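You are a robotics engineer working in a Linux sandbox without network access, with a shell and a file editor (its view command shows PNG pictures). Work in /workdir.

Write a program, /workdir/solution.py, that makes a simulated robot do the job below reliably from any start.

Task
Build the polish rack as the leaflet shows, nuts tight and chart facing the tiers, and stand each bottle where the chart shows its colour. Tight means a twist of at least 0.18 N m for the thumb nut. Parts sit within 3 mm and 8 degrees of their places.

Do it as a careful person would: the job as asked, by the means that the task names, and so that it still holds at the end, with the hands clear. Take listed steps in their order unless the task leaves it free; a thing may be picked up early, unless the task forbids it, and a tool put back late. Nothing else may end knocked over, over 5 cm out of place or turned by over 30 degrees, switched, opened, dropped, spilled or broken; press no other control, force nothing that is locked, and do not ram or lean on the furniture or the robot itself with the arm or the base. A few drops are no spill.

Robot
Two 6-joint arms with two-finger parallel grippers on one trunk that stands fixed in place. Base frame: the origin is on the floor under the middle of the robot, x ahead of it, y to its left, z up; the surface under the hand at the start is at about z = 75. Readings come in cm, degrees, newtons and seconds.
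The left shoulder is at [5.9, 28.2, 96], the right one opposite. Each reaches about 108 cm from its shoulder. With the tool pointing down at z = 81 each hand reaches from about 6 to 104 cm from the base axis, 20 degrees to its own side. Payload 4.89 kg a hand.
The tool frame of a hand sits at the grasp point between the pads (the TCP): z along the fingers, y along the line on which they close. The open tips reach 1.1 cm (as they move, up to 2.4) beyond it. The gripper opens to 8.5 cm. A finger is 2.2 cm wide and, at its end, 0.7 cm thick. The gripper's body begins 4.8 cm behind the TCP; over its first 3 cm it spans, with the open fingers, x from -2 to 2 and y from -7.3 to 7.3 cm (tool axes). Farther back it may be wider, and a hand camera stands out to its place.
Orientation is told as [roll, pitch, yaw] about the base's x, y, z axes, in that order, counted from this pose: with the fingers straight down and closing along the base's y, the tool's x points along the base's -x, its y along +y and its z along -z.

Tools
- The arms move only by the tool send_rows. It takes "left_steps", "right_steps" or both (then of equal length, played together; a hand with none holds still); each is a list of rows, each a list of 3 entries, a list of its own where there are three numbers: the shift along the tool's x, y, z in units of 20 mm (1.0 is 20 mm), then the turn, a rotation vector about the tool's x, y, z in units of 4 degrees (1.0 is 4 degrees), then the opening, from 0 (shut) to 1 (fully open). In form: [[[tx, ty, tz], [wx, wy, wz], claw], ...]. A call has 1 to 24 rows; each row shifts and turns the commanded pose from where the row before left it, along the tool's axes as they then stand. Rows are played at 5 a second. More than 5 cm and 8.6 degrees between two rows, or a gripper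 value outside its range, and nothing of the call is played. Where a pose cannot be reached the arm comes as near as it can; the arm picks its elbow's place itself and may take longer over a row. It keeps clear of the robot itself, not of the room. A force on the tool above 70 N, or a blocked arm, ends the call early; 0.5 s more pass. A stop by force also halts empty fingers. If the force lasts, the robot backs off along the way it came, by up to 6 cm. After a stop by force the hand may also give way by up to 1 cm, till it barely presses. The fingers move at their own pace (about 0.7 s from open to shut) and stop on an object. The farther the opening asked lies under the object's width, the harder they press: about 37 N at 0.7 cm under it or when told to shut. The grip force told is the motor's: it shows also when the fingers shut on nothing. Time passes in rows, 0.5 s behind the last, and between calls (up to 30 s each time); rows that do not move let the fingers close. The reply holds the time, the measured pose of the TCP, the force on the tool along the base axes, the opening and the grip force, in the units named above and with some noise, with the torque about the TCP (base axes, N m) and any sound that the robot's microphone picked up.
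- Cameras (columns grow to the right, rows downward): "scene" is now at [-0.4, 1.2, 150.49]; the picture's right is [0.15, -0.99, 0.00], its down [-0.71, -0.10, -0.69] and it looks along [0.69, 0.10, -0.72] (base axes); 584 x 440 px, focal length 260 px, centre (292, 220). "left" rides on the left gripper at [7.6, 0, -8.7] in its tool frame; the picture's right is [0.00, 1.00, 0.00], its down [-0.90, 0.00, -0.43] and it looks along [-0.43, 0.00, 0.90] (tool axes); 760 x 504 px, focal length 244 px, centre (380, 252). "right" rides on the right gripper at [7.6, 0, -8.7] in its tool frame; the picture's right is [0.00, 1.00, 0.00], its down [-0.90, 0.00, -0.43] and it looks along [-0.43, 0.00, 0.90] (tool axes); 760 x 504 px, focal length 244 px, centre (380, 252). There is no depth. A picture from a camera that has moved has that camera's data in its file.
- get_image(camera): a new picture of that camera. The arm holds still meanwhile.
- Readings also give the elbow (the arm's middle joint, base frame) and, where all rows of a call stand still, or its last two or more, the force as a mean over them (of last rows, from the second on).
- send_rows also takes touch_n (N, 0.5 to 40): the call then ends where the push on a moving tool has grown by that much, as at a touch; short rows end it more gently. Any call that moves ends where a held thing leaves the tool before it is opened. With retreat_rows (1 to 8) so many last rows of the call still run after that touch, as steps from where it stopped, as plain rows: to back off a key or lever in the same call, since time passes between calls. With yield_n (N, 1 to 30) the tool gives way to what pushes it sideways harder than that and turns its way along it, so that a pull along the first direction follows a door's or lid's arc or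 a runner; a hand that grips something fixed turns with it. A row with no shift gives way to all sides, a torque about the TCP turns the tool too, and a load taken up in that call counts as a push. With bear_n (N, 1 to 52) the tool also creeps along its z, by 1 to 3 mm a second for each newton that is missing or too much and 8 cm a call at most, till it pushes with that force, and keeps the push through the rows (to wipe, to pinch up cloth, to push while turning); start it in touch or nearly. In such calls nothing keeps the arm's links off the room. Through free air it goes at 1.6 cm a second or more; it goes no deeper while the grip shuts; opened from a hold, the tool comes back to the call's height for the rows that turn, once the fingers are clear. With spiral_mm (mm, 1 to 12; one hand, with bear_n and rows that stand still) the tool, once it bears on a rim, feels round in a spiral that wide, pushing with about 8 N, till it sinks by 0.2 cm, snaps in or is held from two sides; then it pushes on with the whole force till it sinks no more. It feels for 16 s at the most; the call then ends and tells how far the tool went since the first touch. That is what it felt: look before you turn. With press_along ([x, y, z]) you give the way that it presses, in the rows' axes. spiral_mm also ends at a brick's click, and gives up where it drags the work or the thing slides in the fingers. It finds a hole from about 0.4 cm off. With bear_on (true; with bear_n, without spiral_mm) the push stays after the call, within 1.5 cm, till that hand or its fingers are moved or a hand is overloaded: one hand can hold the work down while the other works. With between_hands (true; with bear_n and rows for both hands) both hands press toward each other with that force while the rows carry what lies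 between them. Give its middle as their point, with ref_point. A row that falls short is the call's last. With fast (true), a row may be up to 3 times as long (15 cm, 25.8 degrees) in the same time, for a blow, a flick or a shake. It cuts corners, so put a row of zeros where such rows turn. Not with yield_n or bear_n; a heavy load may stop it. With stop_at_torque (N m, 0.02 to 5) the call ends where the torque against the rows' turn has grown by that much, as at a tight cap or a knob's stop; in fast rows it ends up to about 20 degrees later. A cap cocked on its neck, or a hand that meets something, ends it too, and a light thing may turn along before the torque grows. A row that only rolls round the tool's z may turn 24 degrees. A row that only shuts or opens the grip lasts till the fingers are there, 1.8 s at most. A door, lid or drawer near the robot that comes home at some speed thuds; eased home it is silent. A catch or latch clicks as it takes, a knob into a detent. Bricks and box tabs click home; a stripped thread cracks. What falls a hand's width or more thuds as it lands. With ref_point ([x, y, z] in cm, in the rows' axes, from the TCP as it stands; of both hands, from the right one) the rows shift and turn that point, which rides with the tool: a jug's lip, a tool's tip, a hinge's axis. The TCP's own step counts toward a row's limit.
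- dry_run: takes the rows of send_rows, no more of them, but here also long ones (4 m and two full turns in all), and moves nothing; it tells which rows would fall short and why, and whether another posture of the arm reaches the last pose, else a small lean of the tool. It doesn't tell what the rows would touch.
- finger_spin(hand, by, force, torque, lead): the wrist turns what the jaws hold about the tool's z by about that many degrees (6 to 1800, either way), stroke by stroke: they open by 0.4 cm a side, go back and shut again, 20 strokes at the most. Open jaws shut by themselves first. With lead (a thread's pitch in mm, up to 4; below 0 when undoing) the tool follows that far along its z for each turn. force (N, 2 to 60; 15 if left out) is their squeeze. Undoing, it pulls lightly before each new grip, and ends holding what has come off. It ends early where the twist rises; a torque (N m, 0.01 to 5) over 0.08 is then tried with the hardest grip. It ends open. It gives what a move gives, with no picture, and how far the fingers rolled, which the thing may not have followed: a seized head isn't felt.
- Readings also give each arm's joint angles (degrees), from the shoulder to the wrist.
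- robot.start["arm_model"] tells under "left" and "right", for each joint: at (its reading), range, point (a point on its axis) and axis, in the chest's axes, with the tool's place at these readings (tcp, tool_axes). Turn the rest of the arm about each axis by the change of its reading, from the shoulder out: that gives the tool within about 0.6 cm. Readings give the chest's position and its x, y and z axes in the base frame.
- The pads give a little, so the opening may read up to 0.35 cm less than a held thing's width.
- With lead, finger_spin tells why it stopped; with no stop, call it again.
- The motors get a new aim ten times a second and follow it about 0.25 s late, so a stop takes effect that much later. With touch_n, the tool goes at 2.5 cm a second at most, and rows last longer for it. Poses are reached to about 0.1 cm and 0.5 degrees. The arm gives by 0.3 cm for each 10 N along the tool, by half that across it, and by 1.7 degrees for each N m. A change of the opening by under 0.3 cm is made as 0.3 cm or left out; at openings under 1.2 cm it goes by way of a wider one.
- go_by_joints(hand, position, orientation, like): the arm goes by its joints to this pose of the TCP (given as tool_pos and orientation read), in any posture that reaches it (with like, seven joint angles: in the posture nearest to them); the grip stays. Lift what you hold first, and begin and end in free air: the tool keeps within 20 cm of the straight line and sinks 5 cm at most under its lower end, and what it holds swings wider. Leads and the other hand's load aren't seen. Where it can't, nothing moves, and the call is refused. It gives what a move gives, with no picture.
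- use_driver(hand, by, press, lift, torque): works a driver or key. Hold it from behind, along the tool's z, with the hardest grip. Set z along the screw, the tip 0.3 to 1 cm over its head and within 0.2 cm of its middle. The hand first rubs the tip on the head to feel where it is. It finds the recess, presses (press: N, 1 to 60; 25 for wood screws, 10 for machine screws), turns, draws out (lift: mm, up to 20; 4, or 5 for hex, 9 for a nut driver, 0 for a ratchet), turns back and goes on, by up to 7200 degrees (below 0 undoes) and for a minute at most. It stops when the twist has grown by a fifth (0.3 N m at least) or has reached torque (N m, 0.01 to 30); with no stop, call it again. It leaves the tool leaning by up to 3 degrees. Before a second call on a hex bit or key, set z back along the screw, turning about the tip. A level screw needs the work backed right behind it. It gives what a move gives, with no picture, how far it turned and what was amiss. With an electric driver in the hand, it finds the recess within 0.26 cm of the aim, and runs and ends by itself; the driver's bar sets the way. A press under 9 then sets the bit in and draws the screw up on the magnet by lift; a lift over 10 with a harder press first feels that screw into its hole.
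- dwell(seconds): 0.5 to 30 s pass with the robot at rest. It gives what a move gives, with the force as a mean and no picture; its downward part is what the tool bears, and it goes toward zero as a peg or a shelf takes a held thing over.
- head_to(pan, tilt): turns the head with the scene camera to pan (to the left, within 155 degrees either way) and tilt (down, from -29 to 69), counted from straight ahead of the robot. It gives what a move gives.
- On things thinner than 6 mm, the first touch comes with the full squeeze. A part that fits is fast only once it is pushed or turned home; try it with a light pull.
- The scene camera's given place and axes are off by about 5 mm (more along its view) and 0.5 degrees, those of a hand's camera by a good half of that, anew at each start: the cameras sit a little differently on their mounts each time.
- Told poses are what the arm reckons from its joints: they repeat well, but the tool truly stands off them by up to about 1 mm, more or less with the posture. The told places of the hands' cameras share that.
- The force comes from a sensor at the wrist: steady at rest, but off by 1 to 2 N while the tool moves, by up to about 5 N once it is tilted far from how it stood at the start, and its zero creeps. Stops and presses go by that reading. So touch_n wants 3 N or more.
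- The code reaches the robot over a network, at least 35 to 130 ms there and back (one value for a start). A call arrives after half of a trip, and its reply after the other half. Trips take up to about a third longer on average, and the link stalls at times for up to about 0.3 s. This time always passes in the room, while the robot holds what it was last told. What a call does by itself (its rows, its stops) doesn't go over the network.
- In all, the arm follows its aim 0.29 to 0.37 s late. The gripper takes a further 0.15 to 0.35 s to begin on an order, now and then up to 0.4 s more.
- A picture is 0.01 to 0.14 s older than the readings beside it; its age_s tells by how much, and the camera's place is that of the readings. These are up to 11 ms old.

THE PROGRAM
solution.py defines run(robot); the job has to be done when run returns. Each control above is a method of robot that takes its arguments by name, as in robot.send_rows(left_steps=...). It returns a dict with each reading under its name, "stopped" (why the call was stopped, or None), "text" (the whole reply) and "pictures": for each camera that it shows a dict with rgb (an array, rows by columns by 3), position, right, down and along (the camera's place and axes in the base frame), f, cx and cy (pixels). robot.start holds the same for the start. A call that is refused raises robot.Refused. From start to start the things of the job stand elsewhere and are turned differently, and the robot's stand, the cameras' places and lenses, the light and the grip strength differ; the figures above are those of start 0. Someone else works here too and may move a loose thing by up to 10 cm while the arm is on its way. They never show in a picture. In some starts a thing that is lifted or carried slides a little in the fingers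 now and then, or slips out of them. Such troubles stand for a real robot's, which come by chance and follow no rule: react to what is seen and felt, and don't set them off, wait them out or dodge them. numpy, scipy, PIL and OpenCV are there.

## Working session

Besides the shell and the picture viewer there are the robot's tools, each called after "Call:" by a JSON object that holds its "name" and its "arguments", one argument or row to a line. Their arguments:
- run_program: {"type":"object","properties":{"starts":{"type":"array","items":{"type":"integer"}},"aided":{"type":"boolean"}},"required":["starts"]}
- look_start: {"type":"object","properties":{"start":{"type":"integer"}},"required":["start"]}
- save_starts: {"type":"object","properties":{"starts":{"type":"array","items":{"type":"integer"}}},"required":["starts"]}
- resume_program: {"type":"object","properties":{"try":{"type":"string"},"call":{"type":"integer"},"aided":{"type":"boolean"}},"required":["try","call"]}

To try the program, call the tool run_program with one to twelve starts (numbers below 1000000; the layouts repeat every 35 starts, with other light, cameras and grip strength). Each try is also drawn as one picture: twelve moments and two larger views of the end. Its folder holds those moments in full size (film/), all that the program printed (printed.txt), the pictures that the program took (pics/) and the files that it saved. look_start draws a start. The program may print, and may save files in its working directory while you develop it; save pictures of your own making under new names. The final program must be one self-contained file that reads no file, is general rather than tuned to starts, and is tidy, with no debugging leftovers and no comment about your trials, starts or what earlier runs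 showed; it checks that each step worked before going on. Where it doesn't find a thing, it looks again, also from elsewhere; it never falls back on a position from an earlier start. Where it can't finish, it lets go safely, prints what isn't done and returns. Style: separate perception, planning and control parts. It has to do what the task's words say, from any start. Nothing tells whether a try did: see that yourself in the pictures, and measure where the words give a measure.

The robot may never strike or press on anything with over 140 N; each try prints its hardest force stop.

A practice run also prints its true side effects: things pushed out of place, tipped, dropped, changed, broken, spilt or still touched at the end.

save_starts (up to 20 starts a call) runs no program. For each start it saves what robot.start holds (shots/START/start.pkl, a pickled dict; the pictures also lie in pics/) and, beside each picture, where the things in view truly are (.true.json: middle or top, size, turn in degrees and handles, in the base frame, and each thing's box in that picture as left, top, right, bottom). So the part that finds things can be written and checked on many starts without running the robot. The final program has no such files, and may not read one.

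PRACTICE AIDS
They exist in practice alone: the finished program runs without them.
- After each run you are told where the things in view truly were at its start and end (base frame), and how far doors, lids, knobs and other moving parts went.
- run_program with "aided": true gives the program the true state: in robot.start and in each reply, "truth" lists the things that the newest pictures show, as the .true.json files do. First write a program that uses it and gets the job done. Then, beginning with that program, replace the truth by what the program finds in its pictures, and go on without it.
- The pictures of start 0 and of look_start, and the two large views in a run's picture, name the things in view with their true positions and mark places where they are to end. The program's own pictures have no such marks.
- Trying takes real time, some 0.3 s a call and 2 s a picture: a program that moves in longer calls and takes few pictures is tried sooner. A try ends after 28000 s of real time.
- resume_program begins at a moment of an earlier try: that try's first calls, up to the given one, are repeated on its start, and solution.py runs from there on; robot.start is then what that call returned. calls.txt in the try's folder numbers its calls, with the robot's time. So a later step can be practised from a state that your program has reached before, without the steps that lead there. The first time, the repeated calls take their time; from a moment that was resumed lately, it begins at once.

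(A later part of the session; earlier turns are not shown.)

```bash
cd /workdir && cat dev/p5_planning.py dev/p1_geometry.py
```

```text
# =============================================================================
# Planning
# =============================================================================

class Kinematics:
    """One arm's chain of joints, as the robot describes it."""

    def __init__(self, model, chest):
        self.moving = [index for index, (low, high) in enumerate(model["range"]) if high > low]
        self.rest = np.array(model["at"])[self.moving]
        self.limits = np.array(model["range"])[self.moving]
        self.points = transform(chest, np.array(model["point"])[self.moving])
        self.axes = unit(np.array(model["axis"])[self.moving] @ chest[:3, :3].T)
        self.tool = chest @ pose_from_axes(model["tcp"], *model["tool_axes"])

    def chain(self, joints):
        """The joints' points and axes, and the tool's pose."""
        turns = Rotation.from_rotvec(self.axes * np.radians(joints - self.rest)[:, None]).as_matrix()
        moved, points, axes = np.eye(4), [], []
        for point, axis, rotation in zip(self.points, self.axes, turns):
            points.append(transform(moved, point))
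            axes.append(moved[:3, :3] @ axis)
            link = shift(*(point - rotation @ point))
            link[:3, :3] = rotation
            moved = moved @ link
        return np.array(points), np.array(axes), moved @ self.tool

    def solve(self, pose, joints):
        """The joint angles near the given ones that reach the pose; None where there are none."""
        for _ in range(25):
            points, axes, tool = self.chain(joints)
            error = (step_between(tool, pose).reshape(2, 3) @ tool[:3, :3].T * [[1], [30]]).ravel()
            if np.abs(error).max() < 0.1:
                inside = (joints > self.limits[:, 0] + 3) & (joints < self.limits[:, 1] - 3)
                return joints if inside.all() else None
            jacobian = np.vstack([np.cross(axes, place_of(tool) - points).T, 30 * axes.T])
            step = np.degrees(np.linalg.solve(jacobian.T @ jacobian + np.eye(6), jacobian.T @ error))
            joints = joints + step / max(1, np.abs(step).max() / 25)
        return None

    def wrist_points(self, joints):
        """Points along the middle of the wrist and of the forearm's end."""
        points, axes, tool = self.chain(joints)
        first, second = points[3], points[4]
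        third = transform(tool, (0, 0, (second - place_of(tool)) @ tool[:3, 2]))
        forearm = first + 0.4 * (points[2] - first)
        return np.concatenate([np.linspace(start, end, 4) for start, end in
                               ((forearm, first), (first, second), (second, third))])


ELBOW, LEAST_BEND, MOST_BEND = 2, 22, 146
WRIST_RADIUS, CHEST_X = 6.0, 19.0
CARRY_Z = TRAY_Z + BOTTLE_HEIGHT + 2


def swept_points(poses, opening, load=None):
    """The points of a hand, and of its load, at these poses."""
    points = hand_points(round(opening, 1))
    if load is not None:
        points = np.concatenate([points, load])
    return np.concatenate([transform(pose, points) for pose in poses])


def hand_clearance(poses, opening, obstacles, load=None):
    """The least gap to the obstacles and the table for a hand, with the points of its load, at these poses."""
    swept = swept_points(poses, opening, load)
    return min(clearance(swept, obstacles), swept[:, 2].min() - TABLE_Z)


def lifted_clear(pose, opening, obstacles, load=None, gap=1.2):
    """The pose, raised as far as it takes to keep the gap to the obstacles."""
    while hand_clearance([pose], opening, obstacles, load) < gap:
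        pose = raised(pose, 1.0)
    return pose


def tool_pose(position, yaw, lean=(0, 0, 0)):
    """A hand that points down, is turned by yaw and then leant by a rotation vector in radians."""
    return pose_from_step(np.r_[position, lean]) @ turn(Z, yaw) @ POINTING_DOWN


def yaw_and_lean(pose):
    back = -pose[:3, 2]
    lean = unit(np.cross(Z, back)) * np.radians(angle_between(Z, back))
    return yaw_of(pose_from_step(np.r_[0, 0, 0, -lean]) @ pose @ POINTING_DOWN), lean


def line_between(start, end, long_way=False, spacing=4.0, turning=7.5):
    """The poses along a straight move, without the start."""
    (first_yaw, first_lean), (last_yaw, last_lean) = yaw_and_lean(start), yaw_and_lean(end)
    swing = wrapped(last_yaw - first_yaw)
    if long_way:
        swing -= 360 * np.sign(swing)
    degrees = np.hypot(swing, np.degrees(np.linalg.norm(last_lean - first_lean)))
    count = int(max(1, np.ceil(distance(start, end) / spacing), np.ceil(degrees / turning)))
    return [tool_pose(place_of(start) + share * (place_of(end) - place_of(start)), first_yaw + share * swing,
                      first_lean + share * (last_lean - first_lean)) for share in np.arange(1, count + 1) / count]


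def joints_after(kinematics, joints, path, obstacles=()):
    """The joint angles at the path's end; None if the arm cannot follow it or its wrist would touch something."""
    for pose in path[3:-1:4] + path[-1:]:
        joints = kinematics.solve(pose, joints)
        if joints is None:
            return None
        wrist = kinematics.wrist_points(joints)
        gaps = clearance(wrist, obstacles, WRIST_RADIUS + 1), wrist[:, 2].min() - TABLE_Z, wrist[3:, 0].min() - CHEST_X
        if min(gaps) < WRIST_RADIUS:
            return None
    return joints


def joints_at(kinematics, joints, start, goal, obstacles):
    """The joint angles at the goal, if the arm can turn there one way round or the other and stand there; else None."""
    for long_way in (False, True):
        end = joints_after(kinematics, joints, line_between(start, goal, long_way))
        if end is not None:
            return joints_after(kinematics, end, [goal], obstacles)
    return None


@dataclass
class Route:
    """A way up, the rest of the way, and the joint angles at its end."""
    up: list
    onward: list
    joints: np.ndarray


def plan_hop(kinematics, joints, start, goal, opening, obstacles, load):
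    """The lowest route up, across and down that keeps clear of the obstacles; None if there is none."""
    short = np.linalg.norm((place_of(goal) - place_of(start))[:2]) < 10 and turn_between(start, goal) < 30
    at_ends = min(2.0, *(hand_clearance([pose], opening, obstacles, load) - 0.2 for pose in (start, goal)))
    lower, higher = sorted((start[2, 3], goal[2, 3]))
    for height in (lower, *np.arange(lower + 3, higher, 3), *np.arange(higher, higher + 30, 2.0)):
        margin = 2.5 if not short else at_ends if height == lower else max(at_ends, 1.0)
        over_start, over_goal = (raised(pose, max(0.0, height - pose[2, 3])) for pose in (start, goal))
        up = [*line_between(start, over_start), over_start] if distance(start, over_start) > 0.01 else []
        down = [over_goal, *line_between(over_goal, goal)] if distance(goal, over_goal) > 0.01 else []
        for long_way in (False,) if short else (False, True):
            swept = swept_points(line_between(over_start, over_goal, long_way, spacing=1.5, turning=6.0), opening, load)
            if swept[:, 2].min() < (TABLE_Z + margin if short else CARRY_Z) or clearance(swept, obstacles) < margin:
                break
            across = line_between(over_start, over_goal, long_way, spacing=3.0 if short else 4.0)
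            end = joints_after(kinematics, joints, up, obstacles)
            if end is None:
                return None
            for leg in (across, down):
                end = None if end is None else joints_after(kinematics, end, leg, obstacles)
            if end is not None:
                return Route(up, across + down, end)
    return None


def plan_route(kinematics, joints, start, goal, opening, obstacles, load=None):
    """A clear route; near the end of the arm's reach it may lead by gates nearer to the shoulder. None if there is none."""
    def gates(pose):
        ways = unit((kinematics.points[0] - place_of(pose)) * (1, 1, 0)), -X
        poses = [shift(*9 * way) @ pose for way in ways]
        return [[]] + [[gate] for gate in poses if hand_clearance([gate], opening, obstacles, load) > 0.5]

    for leaving, arriving in sorted(itertools.product(gates(start), gates(goal)), key=lambda pair: len(sum(pair, []))):
        route = None
        for first, second in itertools.pairwise([start, *leaving, *arriving, goal]):
            hop = plan_hop(kinematics, route.joints if route else joints, first, second, opening, obstacles, load)
            route = hop if None in (hop, route) else Route(route.up, [*route.onward, first, *hop.up, *hop.onward], hop.joints)
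            if route is None:
                break
        else:
            return route
    return None


@dataclass(frozen=True, eq=False)
class Grasp:
    """The tool's pose in a part's axes, the part's width there, and the opening with which the hand comes."""
    tool: np.ndarray
    width: float
    opening: float
    cost: float


def grasp_at(tips, turned, width, opening, cost=0.0):
    """A grasp with the finger tips at a point; the hand comes from above and closes along y before it is turned."""
    return Grasp(shift(*tips) @ turned @ shift(z=tip_reach(width)) @ POINTING_DOWN, width, opening, cost)


def bottle_grasps():
    """Grasps on the cap or the body, along the bottle or aslant; a lean below zero is toward the camera."""
    leans = {-12: 0.0, 0: 0.05, 12: 0.2, -25: 0.3, 25: 0.4, -45: 0.6, -60: 0.8, 45: 0.9, 60: 1.0, -75: 1.2, 75: 1.3,
             -90: 1.4, 90: 1.5}
    for lean, cost in leans.items():
        sine, cosine = np.sin(np.radians(abs(lean))), np.cos(np.radians(lean))
        for lowest, radius, beyond, spare, extra in ((4.4, CAP_RADIUS, 0.85, 1.5, 0.0), (4.4, CAP_RADIUS, 0.6, 0.8, 0.6),
                                                     (1.8, BOTTLE_RADIUS, 0.85, 1.0, 1.0)):
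            aside = (beyond - 1.1 * cosine) * -np.sign(lean) * (abs(lean) > 30)
            yield grasp_at((aside, 0, lowest + 1.1 * sine), turn(Y, lean), 2 * radius, 2 * radius + spare, cost + extra)


GRASPS = {
    SIDE: [grasp_at((2.0, 0, 5.2), turn(Z, yaw), SIDE_THICKNESS, 3.2, cost) for yaw, cost in ((0, 0.0), (180, 0.6))],
    TIER: [grasp_at((0, y, z), turn(Z, 90), 2 * TIER_HALF[0], opening, abs(y) / 4 + 2 * (z - 0.45) + 0.6 * (5.8 - opening))
           for y in (0, 2.3, -2.3, 4.6, -4.6) for z in (0.45, 0.9) for opening in (5.8, 5.0)],
    CHART: [grasp_at((0, -2 * np.sin(np.radians(lean)), 6.2 + abs(lean) / 50), turn(X, -lean) @ turn(Z, yaw),
                     2 * PANEL_HALF[0], 2.6, abs(lean) / 25)
            for lean in (0, 20, -20, 35, -35) for yaw in (90, -90)],
    NUT: [grasp_at((0, 0, 0.7), np.eye(4), 2.65, opening, cost) for opening, cost in ((4.0, 0.0), (3.4, 0.5))],
    BOTTLE: list(bottle_grasps()),
}
SPINS = {SIDE: [0], CHART: [0], TIER: [0, 180], NUT: range(0, 360, 15), BOTTLE: range(0, 360, 15)}
NUT_SWING = 45
UPRIGHT, LYING = np.eye(4), shift(z=BOTTLE_RADIUS) @ turn(Y, 90) @ shift(z=-BOTTLE_HEIGHT / 2)
LIFT, HOVER, STANDOFF = 2.5, 4.0, 5.5


def is_fallen(item):
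    return item.shape is BOTTLE and tilt_of(item.pose) > 10


def like_poses(shape, pose):
    """The poses in which a part looks and fits the same; a fallen bottle's come with a level y axis first."""
    if is_fallen(Item(shape, pose)):
        pose = pose_along(place_of(pose), pose[:3, 2], Z)
    return [pose @ turn(Z, spin) for spin in SPINS[shape]]


def stance_gap(tools, opening, obstacles):
    """The least gap to the obstacles for a hand that comes straight down to these poses; trays are merely not entered."""
    low = swept_points(tools, opening)
    over_floor = min(low[:, 2].min() - TABLE_Z, clearance(low, [item for item in obstacles if item.shape is TRAY]))
    swept = np.concatenate([low + rise * Z for rise in (0.0, 1.5, 3.0, 5.0)])
    gap = clearance(swept, [item for item in obstacles if item.shape is not TRAY], enough=2.0)
    return gap if over_floor > 0.15 else min(gap, 2 * over_floor - 0.3)


def hidden_share(item, tool, obstacles):
    """How much of the item the obstacles hide from a hand that hovers over this pose."""
    eye, core = place_of(raised(tool, HOVER) @ CAMERA_IN_TOOL), transform(item.pose, item.shape.core)
    core = np.concatenate([core, core + HOVER * Z])
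    tall = [other for other in obstacles if other.shape in (SIDE, CHART, LEAFLET)]
    return np.any([np.zeros(len(core), bool), *(hidden_by(other, eye, core, 0.3) for other in tall)], axis=0).mean()


@dataclass
class Stance:
    """A part's pose as the hand takes or places it, the cost of that, and the arm's joint angles just above."""
    pose: np.ndarray
    cost: float
    joints: np.ndarray


@dataclass(frozen=True)
class Limits:
    """What a transfer has to keep to: the hand's gap to other things, and its lean and swing where it sets down."""
    gap: float = 0.2
    lean: float = 68.0
    swing: int = 0


def best_stance(arm, shape, poses, grasp, obstacles, limits, budget=np.inf):
    """The best of a part's poses for this grasp; None if none is within the budget."""
    rated = []
    for pose in poses:
        tool = pose @ grasp.tool
        yaw, lean = yaw_and_lean(tool)
        if np.degrees(np.linalg.norm(lean)) < limits.lean:
            rated.append((0.8 * (lean @ lean) + abs(yaw) / 600 + 3 * abs(tool[2, 1]), pose))
    best = None
    for cost, pose in sorted(rated, key=lambda entry: entry[0]):
        if cost >= budget:
            break
        angles = np.linspace(-limits.swing, limits.swing, limits.swing // 9 + 1)
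        tools = [pose @ turn(Z, angle) @ grasp.tool for angle in angles]
        gap = stance_gap(tools, grasp.opening, obstacles)
        cost += 3 * np.exp(-2 * gap)
        if gap < limits.gap or cost >= budget:
            continue
        cost += 4 * hidden_share(Item(shape, pose), tools[-1], obstacles)
        joints = joints_at(arm.kinematics, arm.joints, arm.aim, raised(tools[-1], STANDOFF), obstacles)
        if cost >= budget or joints is None or not LEAST_BEND < joints[ELBOW] < MOST_BEND:
            continue
        nearby = line_between(tools[-1], tools[0]), [tools[-1] @ shift(z=-STANDOFF)]
        if all(joints_after(arm.kinematics, joints, path, obstacles) is not None for path in nearby):
            best, budget = Stance(pose, cost, joints), cost - 0.05
    return best


@dataclass
class Transfer:
    """How a part is taken from one pose to another."""
    grasp: Grasp
    start: np.ndarray
    goal: np.ndarray


def plan_transfer(arm, item, goals, obstacles, limits, tried=()):
    """The best way for the arm to bring the item to one of the goals; None if there is none.

    A grasp counts as worse for each time that it has been tried in vain.
    """
    shape, choices, budget = item.shape, [], 14.0
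    starts, goals = like_poses(shape, item.pose), [pose for goal in goals for pose in like_poses(shape, goal)]
    for grasp in sorted(GRASPS[shape], key=lambda grasp: grasp.cost):
        cost = grasp.cost + 0.4 * tried.count(grasp) ** 2
        if all(angle_between((goal @ grasp.tool)[:3, 2], -Z) > limits.lean for goal in goals):
            continue
        taking = best_stance(arm, shape, starts, grasp, obstacles, Limits(limits.gap), budget - cost)
        placing = taking and best_stance(arm, shape, goals, grasp, obstacles, limits, budget - cost - taking.cost)
        if placing:
            choices.append((cost + taking.cost + placing.cost, grasp, taking, placing))
            budget = min(budget, choices[-1][0] + 0.5)
    for _, grasp, taking, placing in sorted(choices, key=lambda choice: choice[0])[:3]:
        lifted, hovering = raised(taking.pose, LIFT), raised(placing.pose @ turn(Z, limits.swing), HOVER + 0.5)
        load = transform(inverse(grasp.tool), surface_points(shape))
        if plan_route(arm.kinematics, taking.joints, lifted @ grasp.tool, hovering @ grasp.tool, grasp.width, obstacles, load):
            return Transfer(grasp, taking.pose, placing.pose)
    return None


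def free_spots(shape, rest, tray, obstacles):
    """A few poses on a tray in which a part, resting so, is farthest from other things."""
    solid = [item for item in obstacles if item.shape is not TRAY]
    points = transform(rest, surface_points(shape)[::3])
    is_round = shape in (NUT, BOTTLE) and abs(rest[2, 2]) > 0.9
    border = 1.5 if shape in (TIER, CHART) else -1.0 if is_round else -3.0
    spots = []
    for x, y in itertools.product(*(np.arange(2.5 - half, half - 2.4, 1.5) for half in TRAY_HALF)):
        for yaw in (0,) if is_round else (0, 90, 180, 270):
            pose = tray.pose @ level_pose((x, y, 0), yaw)
            if (np.abs(transform(level_pose((x, y, 0), yaw), points)[:, :2]) < np.add(TRAY_HALF, border)).all():
                spots.append((clearance(transform(pose, points), solid, enough=6.0), pose @ rest))
    chosen = []
    for room, spot in sorted(spots, key=lambda entry: -entry[0] + 0.02 * distance(entry[1], shift(62, 0, TRAY_Z))):
        if room > 1.2 and all(distance(spot, other) > 5 or turn_between(spot, other) > 45 for other in chosen):
            chosen.append(spot)
    return chosen[:4 if is_round else 8]


def lookouts(centre, places, side="left"):
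    """Hand poses for looking down from places (x, y, height, yaw) about a centre; mirrored for the right hand."""
    sign = 1 if side == "left" else -1
    return [tool_pose((centre[0] + x, centre[1] + sign * y, TABLE_Z + height), sign * yaw) for x, y, height, yaw in places]


"""Builds the polish rack and stands the bottles in it as its colour chart shows.

Lengths are in cm and poses are 4 x 4 matrices. The file has five parts:
geometry and part models, perception, planning, control, and the job itself.
"""
import contextlib
import functools
import itertools
from dataclasses import dataclass, replace

import cv2
import numpy as np
from scipy import ndimage
from scipy.linalg import block_diag
from scipy.optimize import least_squares, linear_sum_assignment
from scipy.spatial import cKDTree
from scipy.spatial.transform import Rotation

# =============================================================================
# Geometry
# =============================================================================

X, Y, Z = np.eye(3)
POINTING_DOWN = np.diag([-1.0, 1.0, -1.0, 1.0])


def unit(vector):
    vector = np.asarray(vector, float)
    return vector / np.maximum(np.linalg.norm(vector, axis=-1, keepdims=True), 1e-9)


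def shift(x=0.0, y=0.0, z=0.0):
    pose = np.eye(4)
    pose[:3, 3] = x, y, z
    return pose


def turn(axis, degrees):
    pose = np.eye(4)
    pose[:3, :3] = Rotation.from_rotvec(unit(axis) * np.radians(degrees)).as_matrix()
    return pose


def pose_from_axes(position, x, y, z):
    pose = shift(*position)
    pose[:3, :3] = Rotation.from_matrix(np.column_stack([x, y, z])).as_matrix()
    return pose


def pose_along(position, z, x_hint):
    """A pose with the given z axis, whose x axis lies as near to the hint as it can."""
    z = unit(z)
    y = unit(np.cross(z, x_hint))
    return pose_from_axes(position, np.cross(y, z), y, z)


def level_pose(position, yaw):
    return shift(*position) @ turn(Z, yaw)


def pose_from_step(step):
    """A pose from three shifts and a rotation vector in radians."""
    pose = shift(*step[:3])
    pose[:3, :3] = Rotation.from_rotvec(step[3:]).as_matrix()
    return pose


def step_between(first, second):
    """The shift and rotation vector that lead from one pose to another, in the axes of the first."""
    change = inverse(first) @ second
    return np.r_[change[:3, 3], Rotation.from_matrix(change[:3, :3]).as_rotvec()]


def inverse(pose):
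    result = np.eye(4)
    result[:3, :3] = pose[:3, :3].T
    result[:3, 3] = -pose[:3, :3].T @ pose[:3, 3]
    return result


def transform(pose, points):
    return np.asarray(points, float) @ pose[:3, :3].T + pose[:3, 3]


def place_of(pose):
    return pose[:3, 3].copy()


def yaw_of(pose):
    return float(np.degrees(np.arctan2(pose[1, 0], pose[0, 0])))


def angle_between(first, second):
    return float(np.degrees(np.arccos(np.clip(unit(first) @ unit(second), -1, 1))))


def tilt_of(pose):
    return angle_between(pose[:3, 2], Z)


def distance(first, second):
    return float(np.linalg.norm(first[:3, 3] - second[:3, 3]))


def turn_between(first, second):
    return float(np.degrees(np.linalg.norm(step_between(first, second)[3:])))


def heading(yaw):
    return np.array([np.cos(np.radians(yaw)), np.sin(np.radians(yaw)), 0.0])


def wrapped(degrees):
    return (degrees + 180.0) % 360.0 - 180.0


def raised(pose, height):
    return shift(z=height) @ pose
```

```bash
cd /workdir && cat dev/p2_models.py dev/p3_fit.py
```

```text
# =============================================================================
# Models of the parts and of the hand
# =============================================================================
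# In every part's own axes x runs to the back of the rack, y along its width, z up.

class Shape:
    """The solids of a part, the edges by which it shows in a picture, and core points that show its materials."""

    SPACING = 0.3

    def __init__(self, name, materials=(), core=()):
        self.name = name
        self.materials = materials
        self.core = np.array(core, float)
        self.boxes = []
        self.lathes = []
        self.edges = np.zeros((0, 7, 3))

    def add_edge(self, points, tangents, face, other_face=None, brighter=False):
        """A face is (vector across it, its normal); `brighter` says the first face outshines its neighbour."""
        other_face = other_face or (np.zeros(3), np.zeros(3))
        columns = [points, tangents, *face, *other_face, np.full(3, float(brighter))]
        rows = np.stack([np.broadcast_to(column, np.shape(points)) for column in columns], axis=1)
        self.edges = np.concatenate([self.edges, rows])

    def add_line(self, start, end, face, other_face=None, brighter=False):
        start, end = np.array(start, float), np.array(end, float)
        count = max(2, round(np.linalg.norm(end - start) / self.SPACING + 0.01))
        shares = (np.arange(count)[:, None] + 1) / (count + 1)
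        self.add_edge(start + shares * (end - start), unit(end - start), face, other_face, brighter)

    def add_circle(self, centre, radius, count, normal=Z, brighter=True):
        first = unit(np.cross(Y, normal))
        angles = np.linspace(0, 2 * np.pi, count, endpoint=False)[:, None]
        outward = np.cos(angles) * first + np.sin(angles) * np.cross(normal, first)
        self.add_edge(centre + radius * outward, np.cross(normal, outward), (outward * 9, normal), brighter=brighter)

    def add_rim(self, corners, wall=None, brighter=False):
        """The rim of a level face, anticlockwise seen from above; clockwise, it is the rim of a slot."""
        corners = np.array(corners, float)
        for start, end in zip(corners, np.roll(corners, -1, axis=0)):
            inward = np.cross(Z, unit(end - start))
            wall_face = (-Z * wall, -inward) if wall else None
            self.add_line(start, end, (inward * 2, Z), wall_face, brighter)

    def add_plate(self, outline, thickness_axis):
        """A plate with the given outline on its middle plane, anticlockwise seen from where the axis points."""
        outline = np.array(outline, float)
        half = np.array(thickness_axis) / 2
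        normal = unit(half)
        for before, start, end in zip(np.roll(outline, 1, axis=0), outline, np.roll(outline, -1, axis=0)):
            inward = np.cross(normal, unit(end - start))
            for sign in (1, -1):
                self.add_line(start + sign * half, end + sign * half, (inward * 1.5, sign * normal), (-2 * sign * half, -inward))
            self.add_line(start - half, start + half, (end - start, -inward),
                          (before - start, -np.cross(normal, unit(start - before))))

    def add_box(self, low, high):
        self.boxes.append((np.array(low, float), np.array(high, float)))

    def add_lathe(self, x, y, profile):
        """An upright turned solid; the profile lists (height, radius)."""
        self.lathes.append((np.array([x, y, 0.0]), np.array(profile, float)))


def rectangle(half_x, half_y, z, y=0.0):
    return [(-half_x, y - half_y, z), (half_x, y - half_y, z), (half_x, y + half_y, z), (-half_x, y + half_y, z)]


def ring_points(radius, z, count):
    angles = np.linspace(0, 2 * np.pi, count, endpoint=False)
    return np.column_stack([radius * np.cos(angles), radius * np.sin(angles), np.full(count, z)])


TABLE_Z = 75.0
TRAY_Z = 75.9
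TRAY_HALF = (10.35, 14.9)
HOLDER_Z = 77.5
HOLDER_HALF = (6.8, 1.3)
HALF_SPAN = 8.3
BASE_HALF = (8.8, 11.0)
BASE_HEIGHT = 1.6
SLOT_HALF = (6.05, 0.65)
SIDE_THICKNESS = 1.2
TONGUE_HALF, TONGUE_DEPTH = 6.0, 1.2
SIDE_HALF = 8.2
STEP_FRONTS = (-8.2, -3.6, 1.0, 5.6)
STEP_HEIGHTS = (1.5, 4.7, 7.9, 12.9)
PEG_XS = (-6.0, -1.4, 3.2)
PEG_RADIUS, PEG_HEIGHT = 0.4, 1.4
STUD_X, STUD_RADIUS, STUD_TOP = 6.9, 0.25, 15.1
TIER_HALF = (2.1, 9.5)
TIER_HEIGHT = 2.0
TIER_HOLE_RADIUS = 0.45
SOCKET_YS = (4.6, 0.0, -4.6)
SOCKET_RADIUS, SOCKET_DEPTH = 1.47, 1.4
BAR_HALF = (1.3, 9.5)
BAR_HEIGHT = 0.8
BAR_HOLE_RADIUS = 0.33
PANEL_HALF = (0.3, 4.1)
CHART_HEIGHT = 10.5
DOT_YS = (2.6, 0.0, -2.6)
DOT_HEIGHTS = (3.4, 5.5, 7.6)
DOT_RADIUS = 0.9
NUT_RADIUS, NUT_HEIGHT, NUT_HOLE_RADIUS = 1.28, 1.9, 0.29
COLLAR_RADIUS, COLLAR_HEIGHT = 0.75, 0.7
THREAD_PITCH = 0.08
NUT_ON_STUD = 1.3
BODY_PROFILE = ((0.0, 1.2), (0.2, 1.38), (3.35, 1.38), (3.72, 1.23), (4.0, 0.82))
CAP_PROFILE = ((4.2, 0.85), (7.17, 0.77))
BOTTLE_HEIGHT, BOTTLE_RADIUS, CAP_RADIUS = 7.2, 1.4, 0.82


def base_shape():
    """Its origin is the middle of the top face."""
    shape = Shape("base", ("wood", "brass"), list(itertools.product((-7, 0, 7), (-10, -5, 0, 5, 10), [0])))
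    shape.add_box((-BASE_HALF[0], -BASE_HALF[1], -BASE_HEIGHT), (*BASE_HALF, 0))
    shape.add_rim(rectangle(*BASE_HALF, 0), wall=BASE_HEIGHT)
    for y in (-HALF_SPAN, HALF_SPAN):
        shape.add_rim(rectangle(*SLOT_HALF, 0, y)[::-1], brighter=True)
    return shape


def side_shape():
    """Its origin is the middle of the tongue's root."""
    shape = Shape("side", ("wood", "brass"), [(x, 0, z) for x, top in ((-2.5, 4), (2, 7), (4.5, 7), (6.9, 12))
                                              for z in (4, 7, 9.5, 12) if z <= top])
    half = SIDE_THICKNESS / 2
    outline = [(-SIDE_HALF, 0, 0), (SIDE_HALF, 0, 0)]
    backs = (*STEP_FRONTS[1:], SIDE_HALF)
    for front, back, height in list(zip(STEP_FRONTS, backs, STEP_HEIGHTS))[::-1]:
        outline += [(back, 0, height), (front, 0, height)]
        shape.add_box((front, -half, 0), (SIDE_HALF, half, height))
    shape.add_plate(outline, -Y * SIDE_THICKNESS)
    shape.add_box((-TONGUE_HALF, -half, -TONGUE_DEPTH), (TONGUE_HALF, half, 0.1))
    for x, z in zip(PEG_XS, STEP_HEIGHTS):
        shape.add_lathe(x, 0, [(z, PEG_RADIUS), (z + PEG_HEIGHT - 0.4, PEG_RADIUS), (z + PEG_HEIGHT, 0.22)])
    shape.add_box((STUD_X - STUD_RADIUS, -STUD_RADIUS, 0), (STUD_X + STUD_RADIUS, STUD_RADIUS, STUD_TOP))
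    return shape


def tier_shape():
    """Its origin is the middle of the underside."""
    shape = Shape("tier", ("white", "glare"), list(itertools.product((-1.2, 1.2), (-8.5, -7, -2.3, 2.3, 7, 8.5), [1.8])))
    shape.add_box((-TIER_HALF[0], -TIER_HALF[1], 0), (*TIER_HALF, TIER_HEIGHT))
    shape.add_rim(rectangle(*TIER_HALF, TIER_HEIGHT), wall=TIER_HEIGHT, brighter=True)
    for y in (-HALF_SPAN, HALF_SPAN):
        shape.add_circle(np.array([0, y, TIER_HEIGHT]), TIER_HOLE_RADIUS, 24)
    for y in SOCKET_YS:
        shape.add_circle(np.array([0, y, TIER_HEIGHT]), SOCKET_RADIUS, 36)
    return shape


def chart_shape():
    """Its origin is the middle of the bar's underside; the print faces along -x."""
    shape = Shape("chart", ("white", "glare"), list(itertools.product((-0.6, 0.6), (-9, -7, -5.5, 5.5, 7, 9), [0.7])))
    shape.add_box((-BAR_HALF[0], -BAR_HALF[1], 0), (*BAR_HALF, BAR_HEIGHT))
    shape.add_box((-PANEL_HALF[0], -PANEL_HALF[1], 0), (*PANEL_HALF, CHART_HEIGHT))
    shape.add_rim(rectangle(*BAR_HALF, BAR_HEIGHT), wall=BAR_HEIGHT, brighter=True)
    half = PANEL_HALF[1]
    shape.add_plate([(0, -half, 0.1), (0, half, 0.1), (0, half, CHART_HEIGHT), (0, -half, CHART_HEIGHT)],
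                    X * 2 * PANEL_HALF[0])
    for y in (-HALF_SPAN, HALF_SPAN):
        shape.add_circle(np.array([0, y, BAR_HEIGHT]), BAR_HOLE_RADIUS, 28)
    for y, z in itertools.product(DOT_YS, DOT_HEIGHTS):
        shape.add_circle(np.array([-PANEL_HALF[0], y, z]), DOT_RADIUS, 16, normal=-X, brighter=False)
    return shape


def nut_shape():
    shape = Shape("nut", ("brass", "yellow", "wood", "glare"), ring_points(0.8, 1.3, 8))
    shape.add_lathe(0, 0, [(0, COLLAR_RADIUS), (COLLAR_HEIGHT, COLLAR_RADIUS)])
    shape.add_lathe(0, 0, [(COLLAR_HEIGHT, NUT_RADIUS), (NUT_HEIGHT, NUT_RADIUS)])
    shape.add_circle(Z * NUT_HEIGHT, NUT_HOLE_RADIUS, 32)
    return shape


def bottle_shape():
    shape = Shape("bottle", core=[(0, 0, z) for z in (0.7, 1.5, 2.5, 3.3, 4.6, 5.2, 5.9, 6.6)])
    shape.add_lathe(0, 0, BODY_PROFILE)
    shape.add_lathe(0, 0, CAP_PROFILE)
    return shape


def block_shape(name, half, height):
    """A plain block; its origin is the middle of the top face."""
    shape = Shape(name)
    shape.add_box((-half[0], -half[1], -height), (*half, 0))
    return shape


def leaflet_shape():
    """The leaflet on its stand, with a margin; its origin is the middle of its foot."""
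    shape = Shape("leaflet")
    shape.add_box((0, -25, 0), (4, 25, 31))
    return shape


BASE, SIDE, TIER, CHART = base_shape(), side_shape(), tier_shape(), chart_shape()
NUT, BOTTLE = nut_shape(), bottle_shape()
FIXTURES = TRAY, HOLDER, LEAFLET = (
    block_shape("tray", TRAY_HALF, TRAY_Z - TABLE_Z), block_shape("holder", HOLDER_HALF, HOLDER_Z - TRAY_Z), leaflet_shape())

FULL_OPENING = 8.5
CAMERA_IN_TOOL = pose_from_axes((7.63, 0, -8.76), Y, (-0.903, 0, -0.43), (-0.43, 0, 0.903))


def tip_reach(opening):
    """How far the finger tips stand beyond the TCP."""
    link = 5.7
    return 2.4 - 0.93 * (link - np.sqrt(link ** 2 - (opening / 2 - 0.5) ** 2))


def finger_blocks(opening):
    """The fingers and the palm as blocks; each is two rectangles (half x, inner y, outer y, z) in tool axes."""
    gap, tip, share = opening / 2, tip_reach(opening), opening / FULL_OPENING
    elbow_y, elbow_z = 6.4 + 1.4 * share - 0.9 * share ** 2, -6.4 - 2.7 * share
    one_side = [
        ((1.1, gap, gap + 0.72, tip), (1.1, gap, gap + 0.72, tip - 3.75)),
        ((0.8, gap, gap + 1.35, tip - 0.6), (0.8, gap, gap + 1.35, tip - 4.2)),
        ((1.5, gap + 0.15, gap + 1.5, tip - 3.9), (1.5, gap + 0.15, gap + 3.1, tip - 4.9)),
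        ((1.8, gap + 0.1, gap + 1.6, tip - 4.6), (1.95, 0.6, 2.2, -8.0)),
        ((1.6, gap + 1.8, gap + 3.2, tip - 4.9), (1.6, elbow_y - 1.6, elbow_y, elbow_z)),
        ((1.6, 3.0, elbow_y, elbow_z + 1.0), (1.6, 3.0, elbow_y, elbow_z - 0.6)),
        ((1.9, 0.0, 2.2, -4.8), (2.0, 0.0, 4.1, -7.8)),
        ((2.0, 0.0, 4.1, -7.8), (2.2, 0.0, 3.8, -10.3)),
    ]
    return [np.array([[(sx * half_x, sign * y, z) for sx in (-1, 1) for y in (inner, outer)]
                      for half_x, inner, outer, z in block])
            for block in one_side for sign in (1, -1)]


def block_points(block, spacing):
    """Points along the edges of a block that is given as two rectangles."""
    corners = np.reshape(block, (8, 3))
    points = []
    for first, second in itertools.combinations(range(8), 2):
        if first ^ second in (1, 2, 4):
            count = int(np.linalg.norm(corners[first] - corners[second]) / spacing) + 2
            points.append(np.linspace(corners[first], corners[second], count))
    return np.concatenate(points)


def box_points(low, high, spacing):
    return block_points(list(itertools.product(*zip(low, high))), spacing)


@functools.cache
def hand_points(opening):
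    """Points on the hand's surface, in tool axes."""
    blocks = finger_blocks(opening)
    return np.concatenate([
        *(block_points(block, 0.6) for block in blocks[:4]),
        *(block_points(block, 1.2) for block in blocks[4:]),
        *(ring_points(3.8, -z, 16) for z in (10.3, 12.5, 15, 18, 21)),
        box_points((-5.5, -1.5, -12.3), (-2.9, 1.5, -8.3), 1.2),
        box_points((6.3, -1.5, -11.7), (9.9, 1.5, -8.1), 1.2)])


@functools.cache
def surface_points(shape):
    """Points on a part's surface, in its own axes."""
    boxes = [box_points(low, high, 1.2) for low, high in shape.boxes]
    rings = [centre + ring_points(radius, z, 8) for centre, profile in shape.lathes for z, radius in profile]
    return np.concatenate(boxes + rings)


def gap_to(item, points):
    """The least distance from the points to the item; below zero where one lies inside."""
    local = transform(inverse(item.pose), points)
    gaps = [np.abs(local - (low + high) / 2) - (high - low) / 2 for low, high in item.shape.boxes]
    for centre, profile in item.shape.lathes:
        radial = np.linalg.norm((local - centre)[:, :2], axis=1)
        for (bottom, lower), (top, upper) in zip(profile, profile[1:]):
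            gaps.append(np.column_stack([radial - max(lower, upper),
                                         np.abs(local[:, 2] - (bottom + top) / 2) - (top - bottom) / 2]))
    return min(float((np.linalg.norm(np.maximum(gap, 0), axis=1) + np.minimum(gap.max(axis=1), 0)).min()) for gap in gaps)


@functools.cache
def bounding_ball(shape):
    points = surface_points(shape)
    middle = (points.min(axis=0) + points.max(axis=0)) / 2
    return middle, float(np.linalg.norm(points - middle, axis=1).max())


def clearance(points, obstacles, enough=3.0):
    """The least gap between the points and the obstacles; it is not told beyond what is enough."""
    least = enough
    for item in obstacles:
        middle, radius = bounding_ball(item.shape)
        near = points[((points - transform(item.pose, middle)) ** 2).sum(axis=1) < (radius + max(least, 0)) ** 2]
        if len(near):
            least = min(least, gap_to(item, near))
    return least


# =============================================================================
# Perception: pictures, and fitting a part's edges to them
# =============================================================================

@dataclass(eq=False)
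class Item:
    """A part and where it is; once it is built in, its seat is its pose in the base's axes."""
    shape: Shape
    pose: np.ndarray
    colour: str = ""
    support: float = 0.0
    seat: np.ndarray | None = None

    @property
    def place(self):
        return place_of(self.pose)

    @property
    def middle(self):
        return transform(self.pose, bounding_ball(self.shape)[0])

    @property
    def points(self):
        return transform(self.pose, surface_points(self.shape))

    @property
    def materials(self):
        return self.shape.materials or (self.colour,)

    def __str__(self):
        return f"{self.colour} {self.shape.name}".strip()


class Mount:
    """How far a camera truly sits from its stated place, in its own axes, and the tone in which it shows the table."""

    def __init__(self):
        self.error = np.eye(4)
        self.table_tone = np.array([0.08, -0.18, 5.35])


# Tones are logarithms of red / green, blue / green and brightness, counted from the table's tone.
PAINTS = {
    "red": (0.89, 0.12, -0.27), "orange": (0.54, -0.62, -0.1), "yellow": (0.1, -0.93, -0.07),
    "green": (-0.54, -0.45, -0.47), "teal": (-0.85, 0.11, -0.45), "blue": (-0.27, 0.74, -0.44),
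    "purple": (0.34, 0.75, -0.58), "pink": (0.38, 0.32, -0.03), "black": (0.02, 0.07, -1.3)}
SURFACES = [
    ("white", (-0.05, 0.11, 0.08)), ("white", (-0.05, 0.12, -0.32)), ("table", (0.0, 0.0, 0.0)),
    ("table", (0.05, -0.06, -0.14)), ("table", (0.05, -0.09, -0.58)), ("wood", (0.17, -0.25, -0.14)),
    ("wood", (0.25, -0.37, -0.39)), ("wood", (0.24, -0.31, -0.84)), ("wood", (0.22, -0.17, -1.14)),
    ("brass", (0.18, -0.65, -0.4)), ("brass", (0.18, -0.5, -0.94)), ("other", (0.21, 0.08, -0.09)),
    ("other", (0.64, 0.37, -0.44))]
TONE_WEIGHTS = np.array([1, 1, 0.3])
GLOSS = np.array([-0.02, 0.08, -0.04])
MATERIALS = [*PAINTS, *dict(SURFACES), "glare"]


def tone_of(log_rgb):
    return np.stack([log_rgb[..., 0] - log_rgb[..., 1], log_rgb[..., 2] - log_rgb[..., 1], log_rgb.max(axis=-1)], axis=-1)


@functools.cache
def material_table():
    """The material that lies nearest to each tone, on a grid of 0.04 from -2 up."""
    glossy = [(name, 0.7 * np.array(tone) + 0.3 * GLOSS) for name, tone in PAINTS.items()]
    names, tones = zip(*PAINTS.items(), *glossy, *SURFACES)
    grid = np.moveaxis(np.indices((100, 100, 100)), 0, -1) * 0.04 - 1.98
    nearest = cKDTree(np.array(tones) * TONE_WEIGHTS).query(grid * TONE_WEIGHTS)[1]
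    return np.array([MATERIALS.index(name) for name in names], np.uint8)[nearest]


class View:
    """A picture with its camera; for a hand's camera, also with what the fingers hide."""

    def __init__(self, picture, mount, tool=None, opening=FULL_OPENING):
        self.rgb = np.asarray(picture["rgb"], np.float32)
        self.log_rgb = np.log(self.rgb + 12)
        self.mount = mount
        self.stated = pose_from_axes(picture["position"], picture["right"], picture["down"], picture["along"])
        self.focal = picture["f"]
        self.centre = np.array([picture["cx"], picture["cy"]]) - 0.5
        self.tool = tool
        self.open = np.zeros(self.rgb.shape[:2], np.uint8)
        self.open[3:-3, 3:-3] = 1
        if tool is not None:
            for block in finger_blocks(opening):
                self.hide(transform(tool, block.reshape(-1, 3)))

    @property
    def camera(self):
        return self.stated @ self.mount.error

    @property
    def eye(self):
        return place_of(self.camera)

    def materials(self):
        """Each pixel's number in MATERIALS."""
        tones = tone_of(cv2.GaussianBlur(self.log_rgb, None, 0.7)) - self.mount.table_tone
        cells = np.clip((tones + 2) / 0.04, 0, 99).astype(int)
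        numbers = material_table()[cells[..., 0], cells[..., 1], cells[..., 2]]
        numbers[(self.rgb[..., :2].min(axis=-1) > 243) & (self.rgb[..., 2] > 150)] = MATERIALS.index("glare")
        return numbers

    def project(self, points):
        """Pixels and depths of points."""
        local = transform(inverse(self.camera), points)
        depth = local[..., 2]
        return self.centre + self.focal * local[..., :2] / np.maximum(depth, 0.5)[..., None], depth

    def rays(self, pixels):
        slopes = (np.asarray(pixels, float) - self.centre) / self.focal
        return unit(np.concatenate([slopes, np.ones_like(slopes[..., :1])], axis=-1) @ self.camera[:3, :3].T)

    def hide(self, points):
        hull = cv2.convexHull(np.round(self.project(points)[0]).astype(np.int32))
        cv2.fillConvexPoly(self.open, hull, 0)
        cv2.polylines(self.open, [hull], True, 0, 5)

    @staticmethod
    def sample(pixels, image, interpolation=cv2.INTER_LINEAR):
        flat = np.asarray(pixels, np.float32).reshape(-1, 2)
        padded = np.zeros((len(flat) // 512 + 1, 512, 2), np.float32)
        padded.reshape(-1, 2)[:len(flat)] = flat
        values = cv2.remap(image, padded, None, interpolation, borderMode=cv2.BORDER_CONSTANT)
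        return values.reshape(-1, *image.shape[2:])[:len(flat)].reshape(*np.shape(pixels)[:-1], *image.shape[2:])

    def shows(self, points):
        pixels, depth = self.project(points)
        return (self.sample(pixels, self.open, cv2.INTER_NEAREST) > 0) & (depth > 1)


def hidden_by(item, eye, points, margin):
    """Which points the item's solids, grown by the margin, hide from the eye."""
    into_item = inverse(item.pose)
    start = transform(into_item, eye)
    span = transform(into_item, points) - start
    span[np.abs(span) < 1e-9] = 1e-9
    hidden = np.zeros(len(points), bool)
    for low, high in item.shape.boxes:
        first, second = (low - margin - start) / span, (high + margin - start) / span
        enter, leave = np.minimum(first, second).max(axis=1), np.maximum(first, second).min(axis=1)
        hidden |= (enter < leave) & (enter < 1) & (leave > 0)
    for centre, profile in item.shape.lathes:
        offset = (start - centre)[:2]
        closest = -(span[:, :2] @ offset) / (span[:, :2] ** 2).sum(axis=1)
        for (bottom, lower), (top, upper) in zip(profile, profile[1:]):
            first, second = (bottom - start[2]) / span[:, 2], (top + min(margin, 0) - start[2]) / span[:, 2]
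            enter, leave = np.maximum(np.minimum(first, second), 0), np.minimum(np.maximum(first, second), 1)
            miss = np.linalg.norm(offset + span[:, :2] * np.clip(closest, enter, leave)[:, None], axis=1)
            hidden |= (enter < leave) & (miss < min(lower, upper) + margin)
    return hidden


def lathe_outline(centre, profile, eye):
    """Edge rows for the outline of a turned solid as the eye sees it."""
    toward = (eye - centre) * (1, 1, 0)
    reach = max(np.linalg.norm(toward), 1e-6)
    front, across = toward / reach, np.cross(Z, toward / reach)
    rows = []
    for (bottom, lower), (top, upper) in zip(profile, profile[1:]):
        slope = (upper - lower) / (top - bottom)
        for share in np.arange(0.5, (count := max(1, round((top - bottom) / 0.22)))) / count:
            z, radius = bottom + share * (top - bottom), lower + share * (upper - lower)
            cosine = (radius + slope * (eye[2] - z)) / reach
            for sign in (1, -1) if abs(cosine) < 0.9 else ():
                outward = cosine * front + sign * np.sqrt(1 - cosine ** 2) * across
                rows.append((centre + radius * outward + z * Z, unit(Z + slope * outward), -outward))
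    for (z, radius), whole in ((profile[0], False), (profile[-1], eye[2] > profile[-1, 0])):
        for angle in np.linspace(0, 2 * np.pi, int(10 + 20 * radius), endpoint=False) if radius > 0.5 else ():
            outward = np.cos(angle) * front + np.sin(angle) * across
            facing = np.cos(angle) * reach > radius
            if whole or facing == ((z == profile[0, 0]) == (eye[2] > z)):
                rows.append((centre + radius * outward + z * Z, np.cross(Z, outward), -outward))
    edges = np.zeros((len(rows), 7, 3))
    edges[:, :3] = np.reshape(rows, (-1, 3, 3))
    return edges


def visible_edges(view, item, blockers=()):
    """The item's edge points that the view can show: their numbers, places, picture normals and known contrast."""
    eye = transform(inverse(item.pose), view.eye)
    edges = np.concatenate([item.shape.edges, *(lathe_outline(*lathe, eye) for lathe in item.shape.lathes)])
    points = transform(item.pose, edges[:, 0])
    pixels, _ = view.project(points)

    def picture_step(vectors):
        return (view.project(points + 0.01 * vectors @ item.pose[:3, :3].T)[0] - pixels) * 100

    along = picture_step(edges[:, 1])
    normals = unit(along[:, ::-1] * (1, -1))
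    widths = [(picture_step(edges[:, column]) * normals).sum(axis=1) for column in (2, 4)]
    normals *= np.where(widths[0] < 0, -1, 1)[:, None]
    facing = [((eye - edges[:, 0]) * edges[:, column]).sum(axis=1) > 0 for column in (3, 5)]
    usable = view.shows(points) & (facing[0] | facing[1] | ~edges[:, 3].any(axis=1))
    usable &= np.linalg.norm(along, axis=1) > 1.5
    for seen, width in zip(facing, widths):
        usable &= ~(seen & (np.abs(width) < 3.5) & (np.abs(width) > 0.4))
    usable &= ~hidden_by(item, view.eye, points, -0.06)
    for other in blockers:
        if other is not item:
            usable &= ~hidden_by(other, view.eye, points, 0.08)
    numbers = np.flatnonzero(usable)
    return numbers, points[numbers], normals[numbers], (edges[numbers, 6, 0] > 0) & facing[0][numbers]


def search_edges(view, pixels, normals, rising, reach):
    """Offset along each normal to the best edge within reach, and that edge's strength."""
    offsets = np.arange(-reach - 3, reach + 3.1, 0.5)
    lines = pixels[:, None] + offsets[None, :, None] * normals[:, None]
    sideways = normals[:, None, ::-1] * (1, -1)
    profile = sum(view.sample(lines + k * sideways, view.rgb, cv2.INTER_CUBIC) for k in (-0.8, 0, 0.8)) / 3
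    slope = ndimage.gaussian_filter1d(profile.reshape(*lines.shape[:2], -1), 1.6, axis=1, order=1, mode="nearest") * 2
    strength = np.sqrt((slope ** 2).mean(axis=2))
    peak = np.zeros(strength.shape, bool)
    peak[:, 1:-1] = (strength[:, 1:-1] >= strength[:, :-2]) & (strength[:, 1:-1] > strength[:, 2:])
    peak &= (np.abs(offsets) <= reach) & (~rising[:, None] | (slope.sum(axis=2) > 0))
    peak &= view.sample(lines, view.open, cv2.INTER_NEAREST) > 0
    merit = peak * strength * np.exp(-(offsets / reach) ** 2)
    rows, best = np.arange(len(pixels)), np.clip(merit.argmax(axis=1), 1, len(offsets) - 2)
    before, at, after = (strength[rows, best + k] for k in (-1, 0, 1))
    fraction = np.clip(0.5 * (before - after) / np.minimum(before - 2 * at + after, -1e-6), -1, 1)
    return offsets[best] + 0.5 * fraction, at * (merit.max(axis=1) > 0)


def freedom(x=1e3, y=1e3, z=1e3, roll=1e3, pitch=1e3, yaw=1e3):
    """The stiffness that lets a fit move a part about so far (cm, degrees) along and about its own axes."""
    return np.diag(1 / np.array([x, y, z, *np.radians([roll, pitch, yaw])]) ** 2)


def freedom_about(frame, stiffness):
    """The same for a freedom that is meant along and about the axes of a frame, given in the part's axes."""
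    rotation = frame[:3, :3].T
    change = np.block([[rotation, rotation @ np.cross(place_of(frame), np.eye(3))], [np.zeros((3, 3)), rotation]])
    return change.T @ stiffness @ change


FREE = freedom()
FLAT = freedom(z=0.004, roll=0.01, pitch=0.01)
LEVEL = freedom(roll=0.01, pitch=0.01)
MOUNT_FREEDOM = freedom(0.1, 0.1, 0.1, 0.2, 0.2, 0.2)
COARSE_TO_FINE = (9, 9, 6, 4, 3, 2, 2, 2)
FINE = (4, 3, 2, 2, 2)


def fit(items, views, freedoms, reaches=COARSE_TO_FINE, blockers=(), mount=None):
    """Moves the items (and the camera mount, if given) till their edges lie on those in the views.

    Each item's support becomes the share of its visible edges that were found.
    """
    anchors = [item.pose.copy() for item in items]
    size = 6 * len(items) + 6
    stiffness = block_diag(*freedoms, MOUNT_FREEDOM)
    for reach in reaches:
        normal_matrix, gradient = stiffness.copy(), np.zeros(size)
        gradient[:-6] = np.concatenate([step_between(item.pose, anchor) for item, anchor in zip(items, anchors)])
        gradient[-6:] = step_between(mount.error, np.eye(4)) if mount else 0
        gradient = stiffness @ gradient
        for index, item in enumerate(items):
            found = total = 0
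            columns = np.r_[6 * index:6 * index + 6, size - 6:size]
            for view in views:
                _, points, normals, rising = visible_edges(view, item, [*items, *blockers])
                if len(points) < 6:
                    continue
                offsets, strength = search_edges(view, view.project(points)[0], normals, rising, reach)
                found += np.sum((strength > 2.5) & (np.abs(offsets) < 1.0))
                total += len(points)
                weights = np.clip((strength - 1.5) / 10, 0, 1) / (1 + (offsets / (0.2 * reach)) ** 2)
                slopes = edge_slopes(view, item, points, normals)
                slopes[:, 6:] *= view.mount is mount
                normal_matrix[np.ix_(columns, columns)] += slopes.T @ (slopes * weights[:, None])
                gradient[columns] += slopes.T @ (weights * offsets)
            item.support = found / max(total, 30)
        steps = np.linalg.solve(normal_matrix, gradient).reshape(-1, 6)
        for item, step in zip(items, steps):
            item.pose = item.pose @ pose_from_step(step)
        if mount:
            mount.error = mount.error @ pose_from_step(steps[-1])


def edge_slopes(view, item, points, normals):
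    """Pixels that each edge point moves along its normal per unit step of the item, and of the camera."""
    local = transform(inverse(view.camera), points)
    in_camera = np.column_stack([normals, -(normals * local[:, :2]).sum(axis=1) / local[:, 2]])
    in_camera *= view.focal / local[:, 2:]
    in_item = in_camera @ view.camera[:3, :3].T @ item.pose[:3, :3]
    lever = transform(inverse(item.pose), points)
    return np.column_stack([in_item, np.cross(lever, in_item), -in_camera, -np.cross(local, in_camera)])
```

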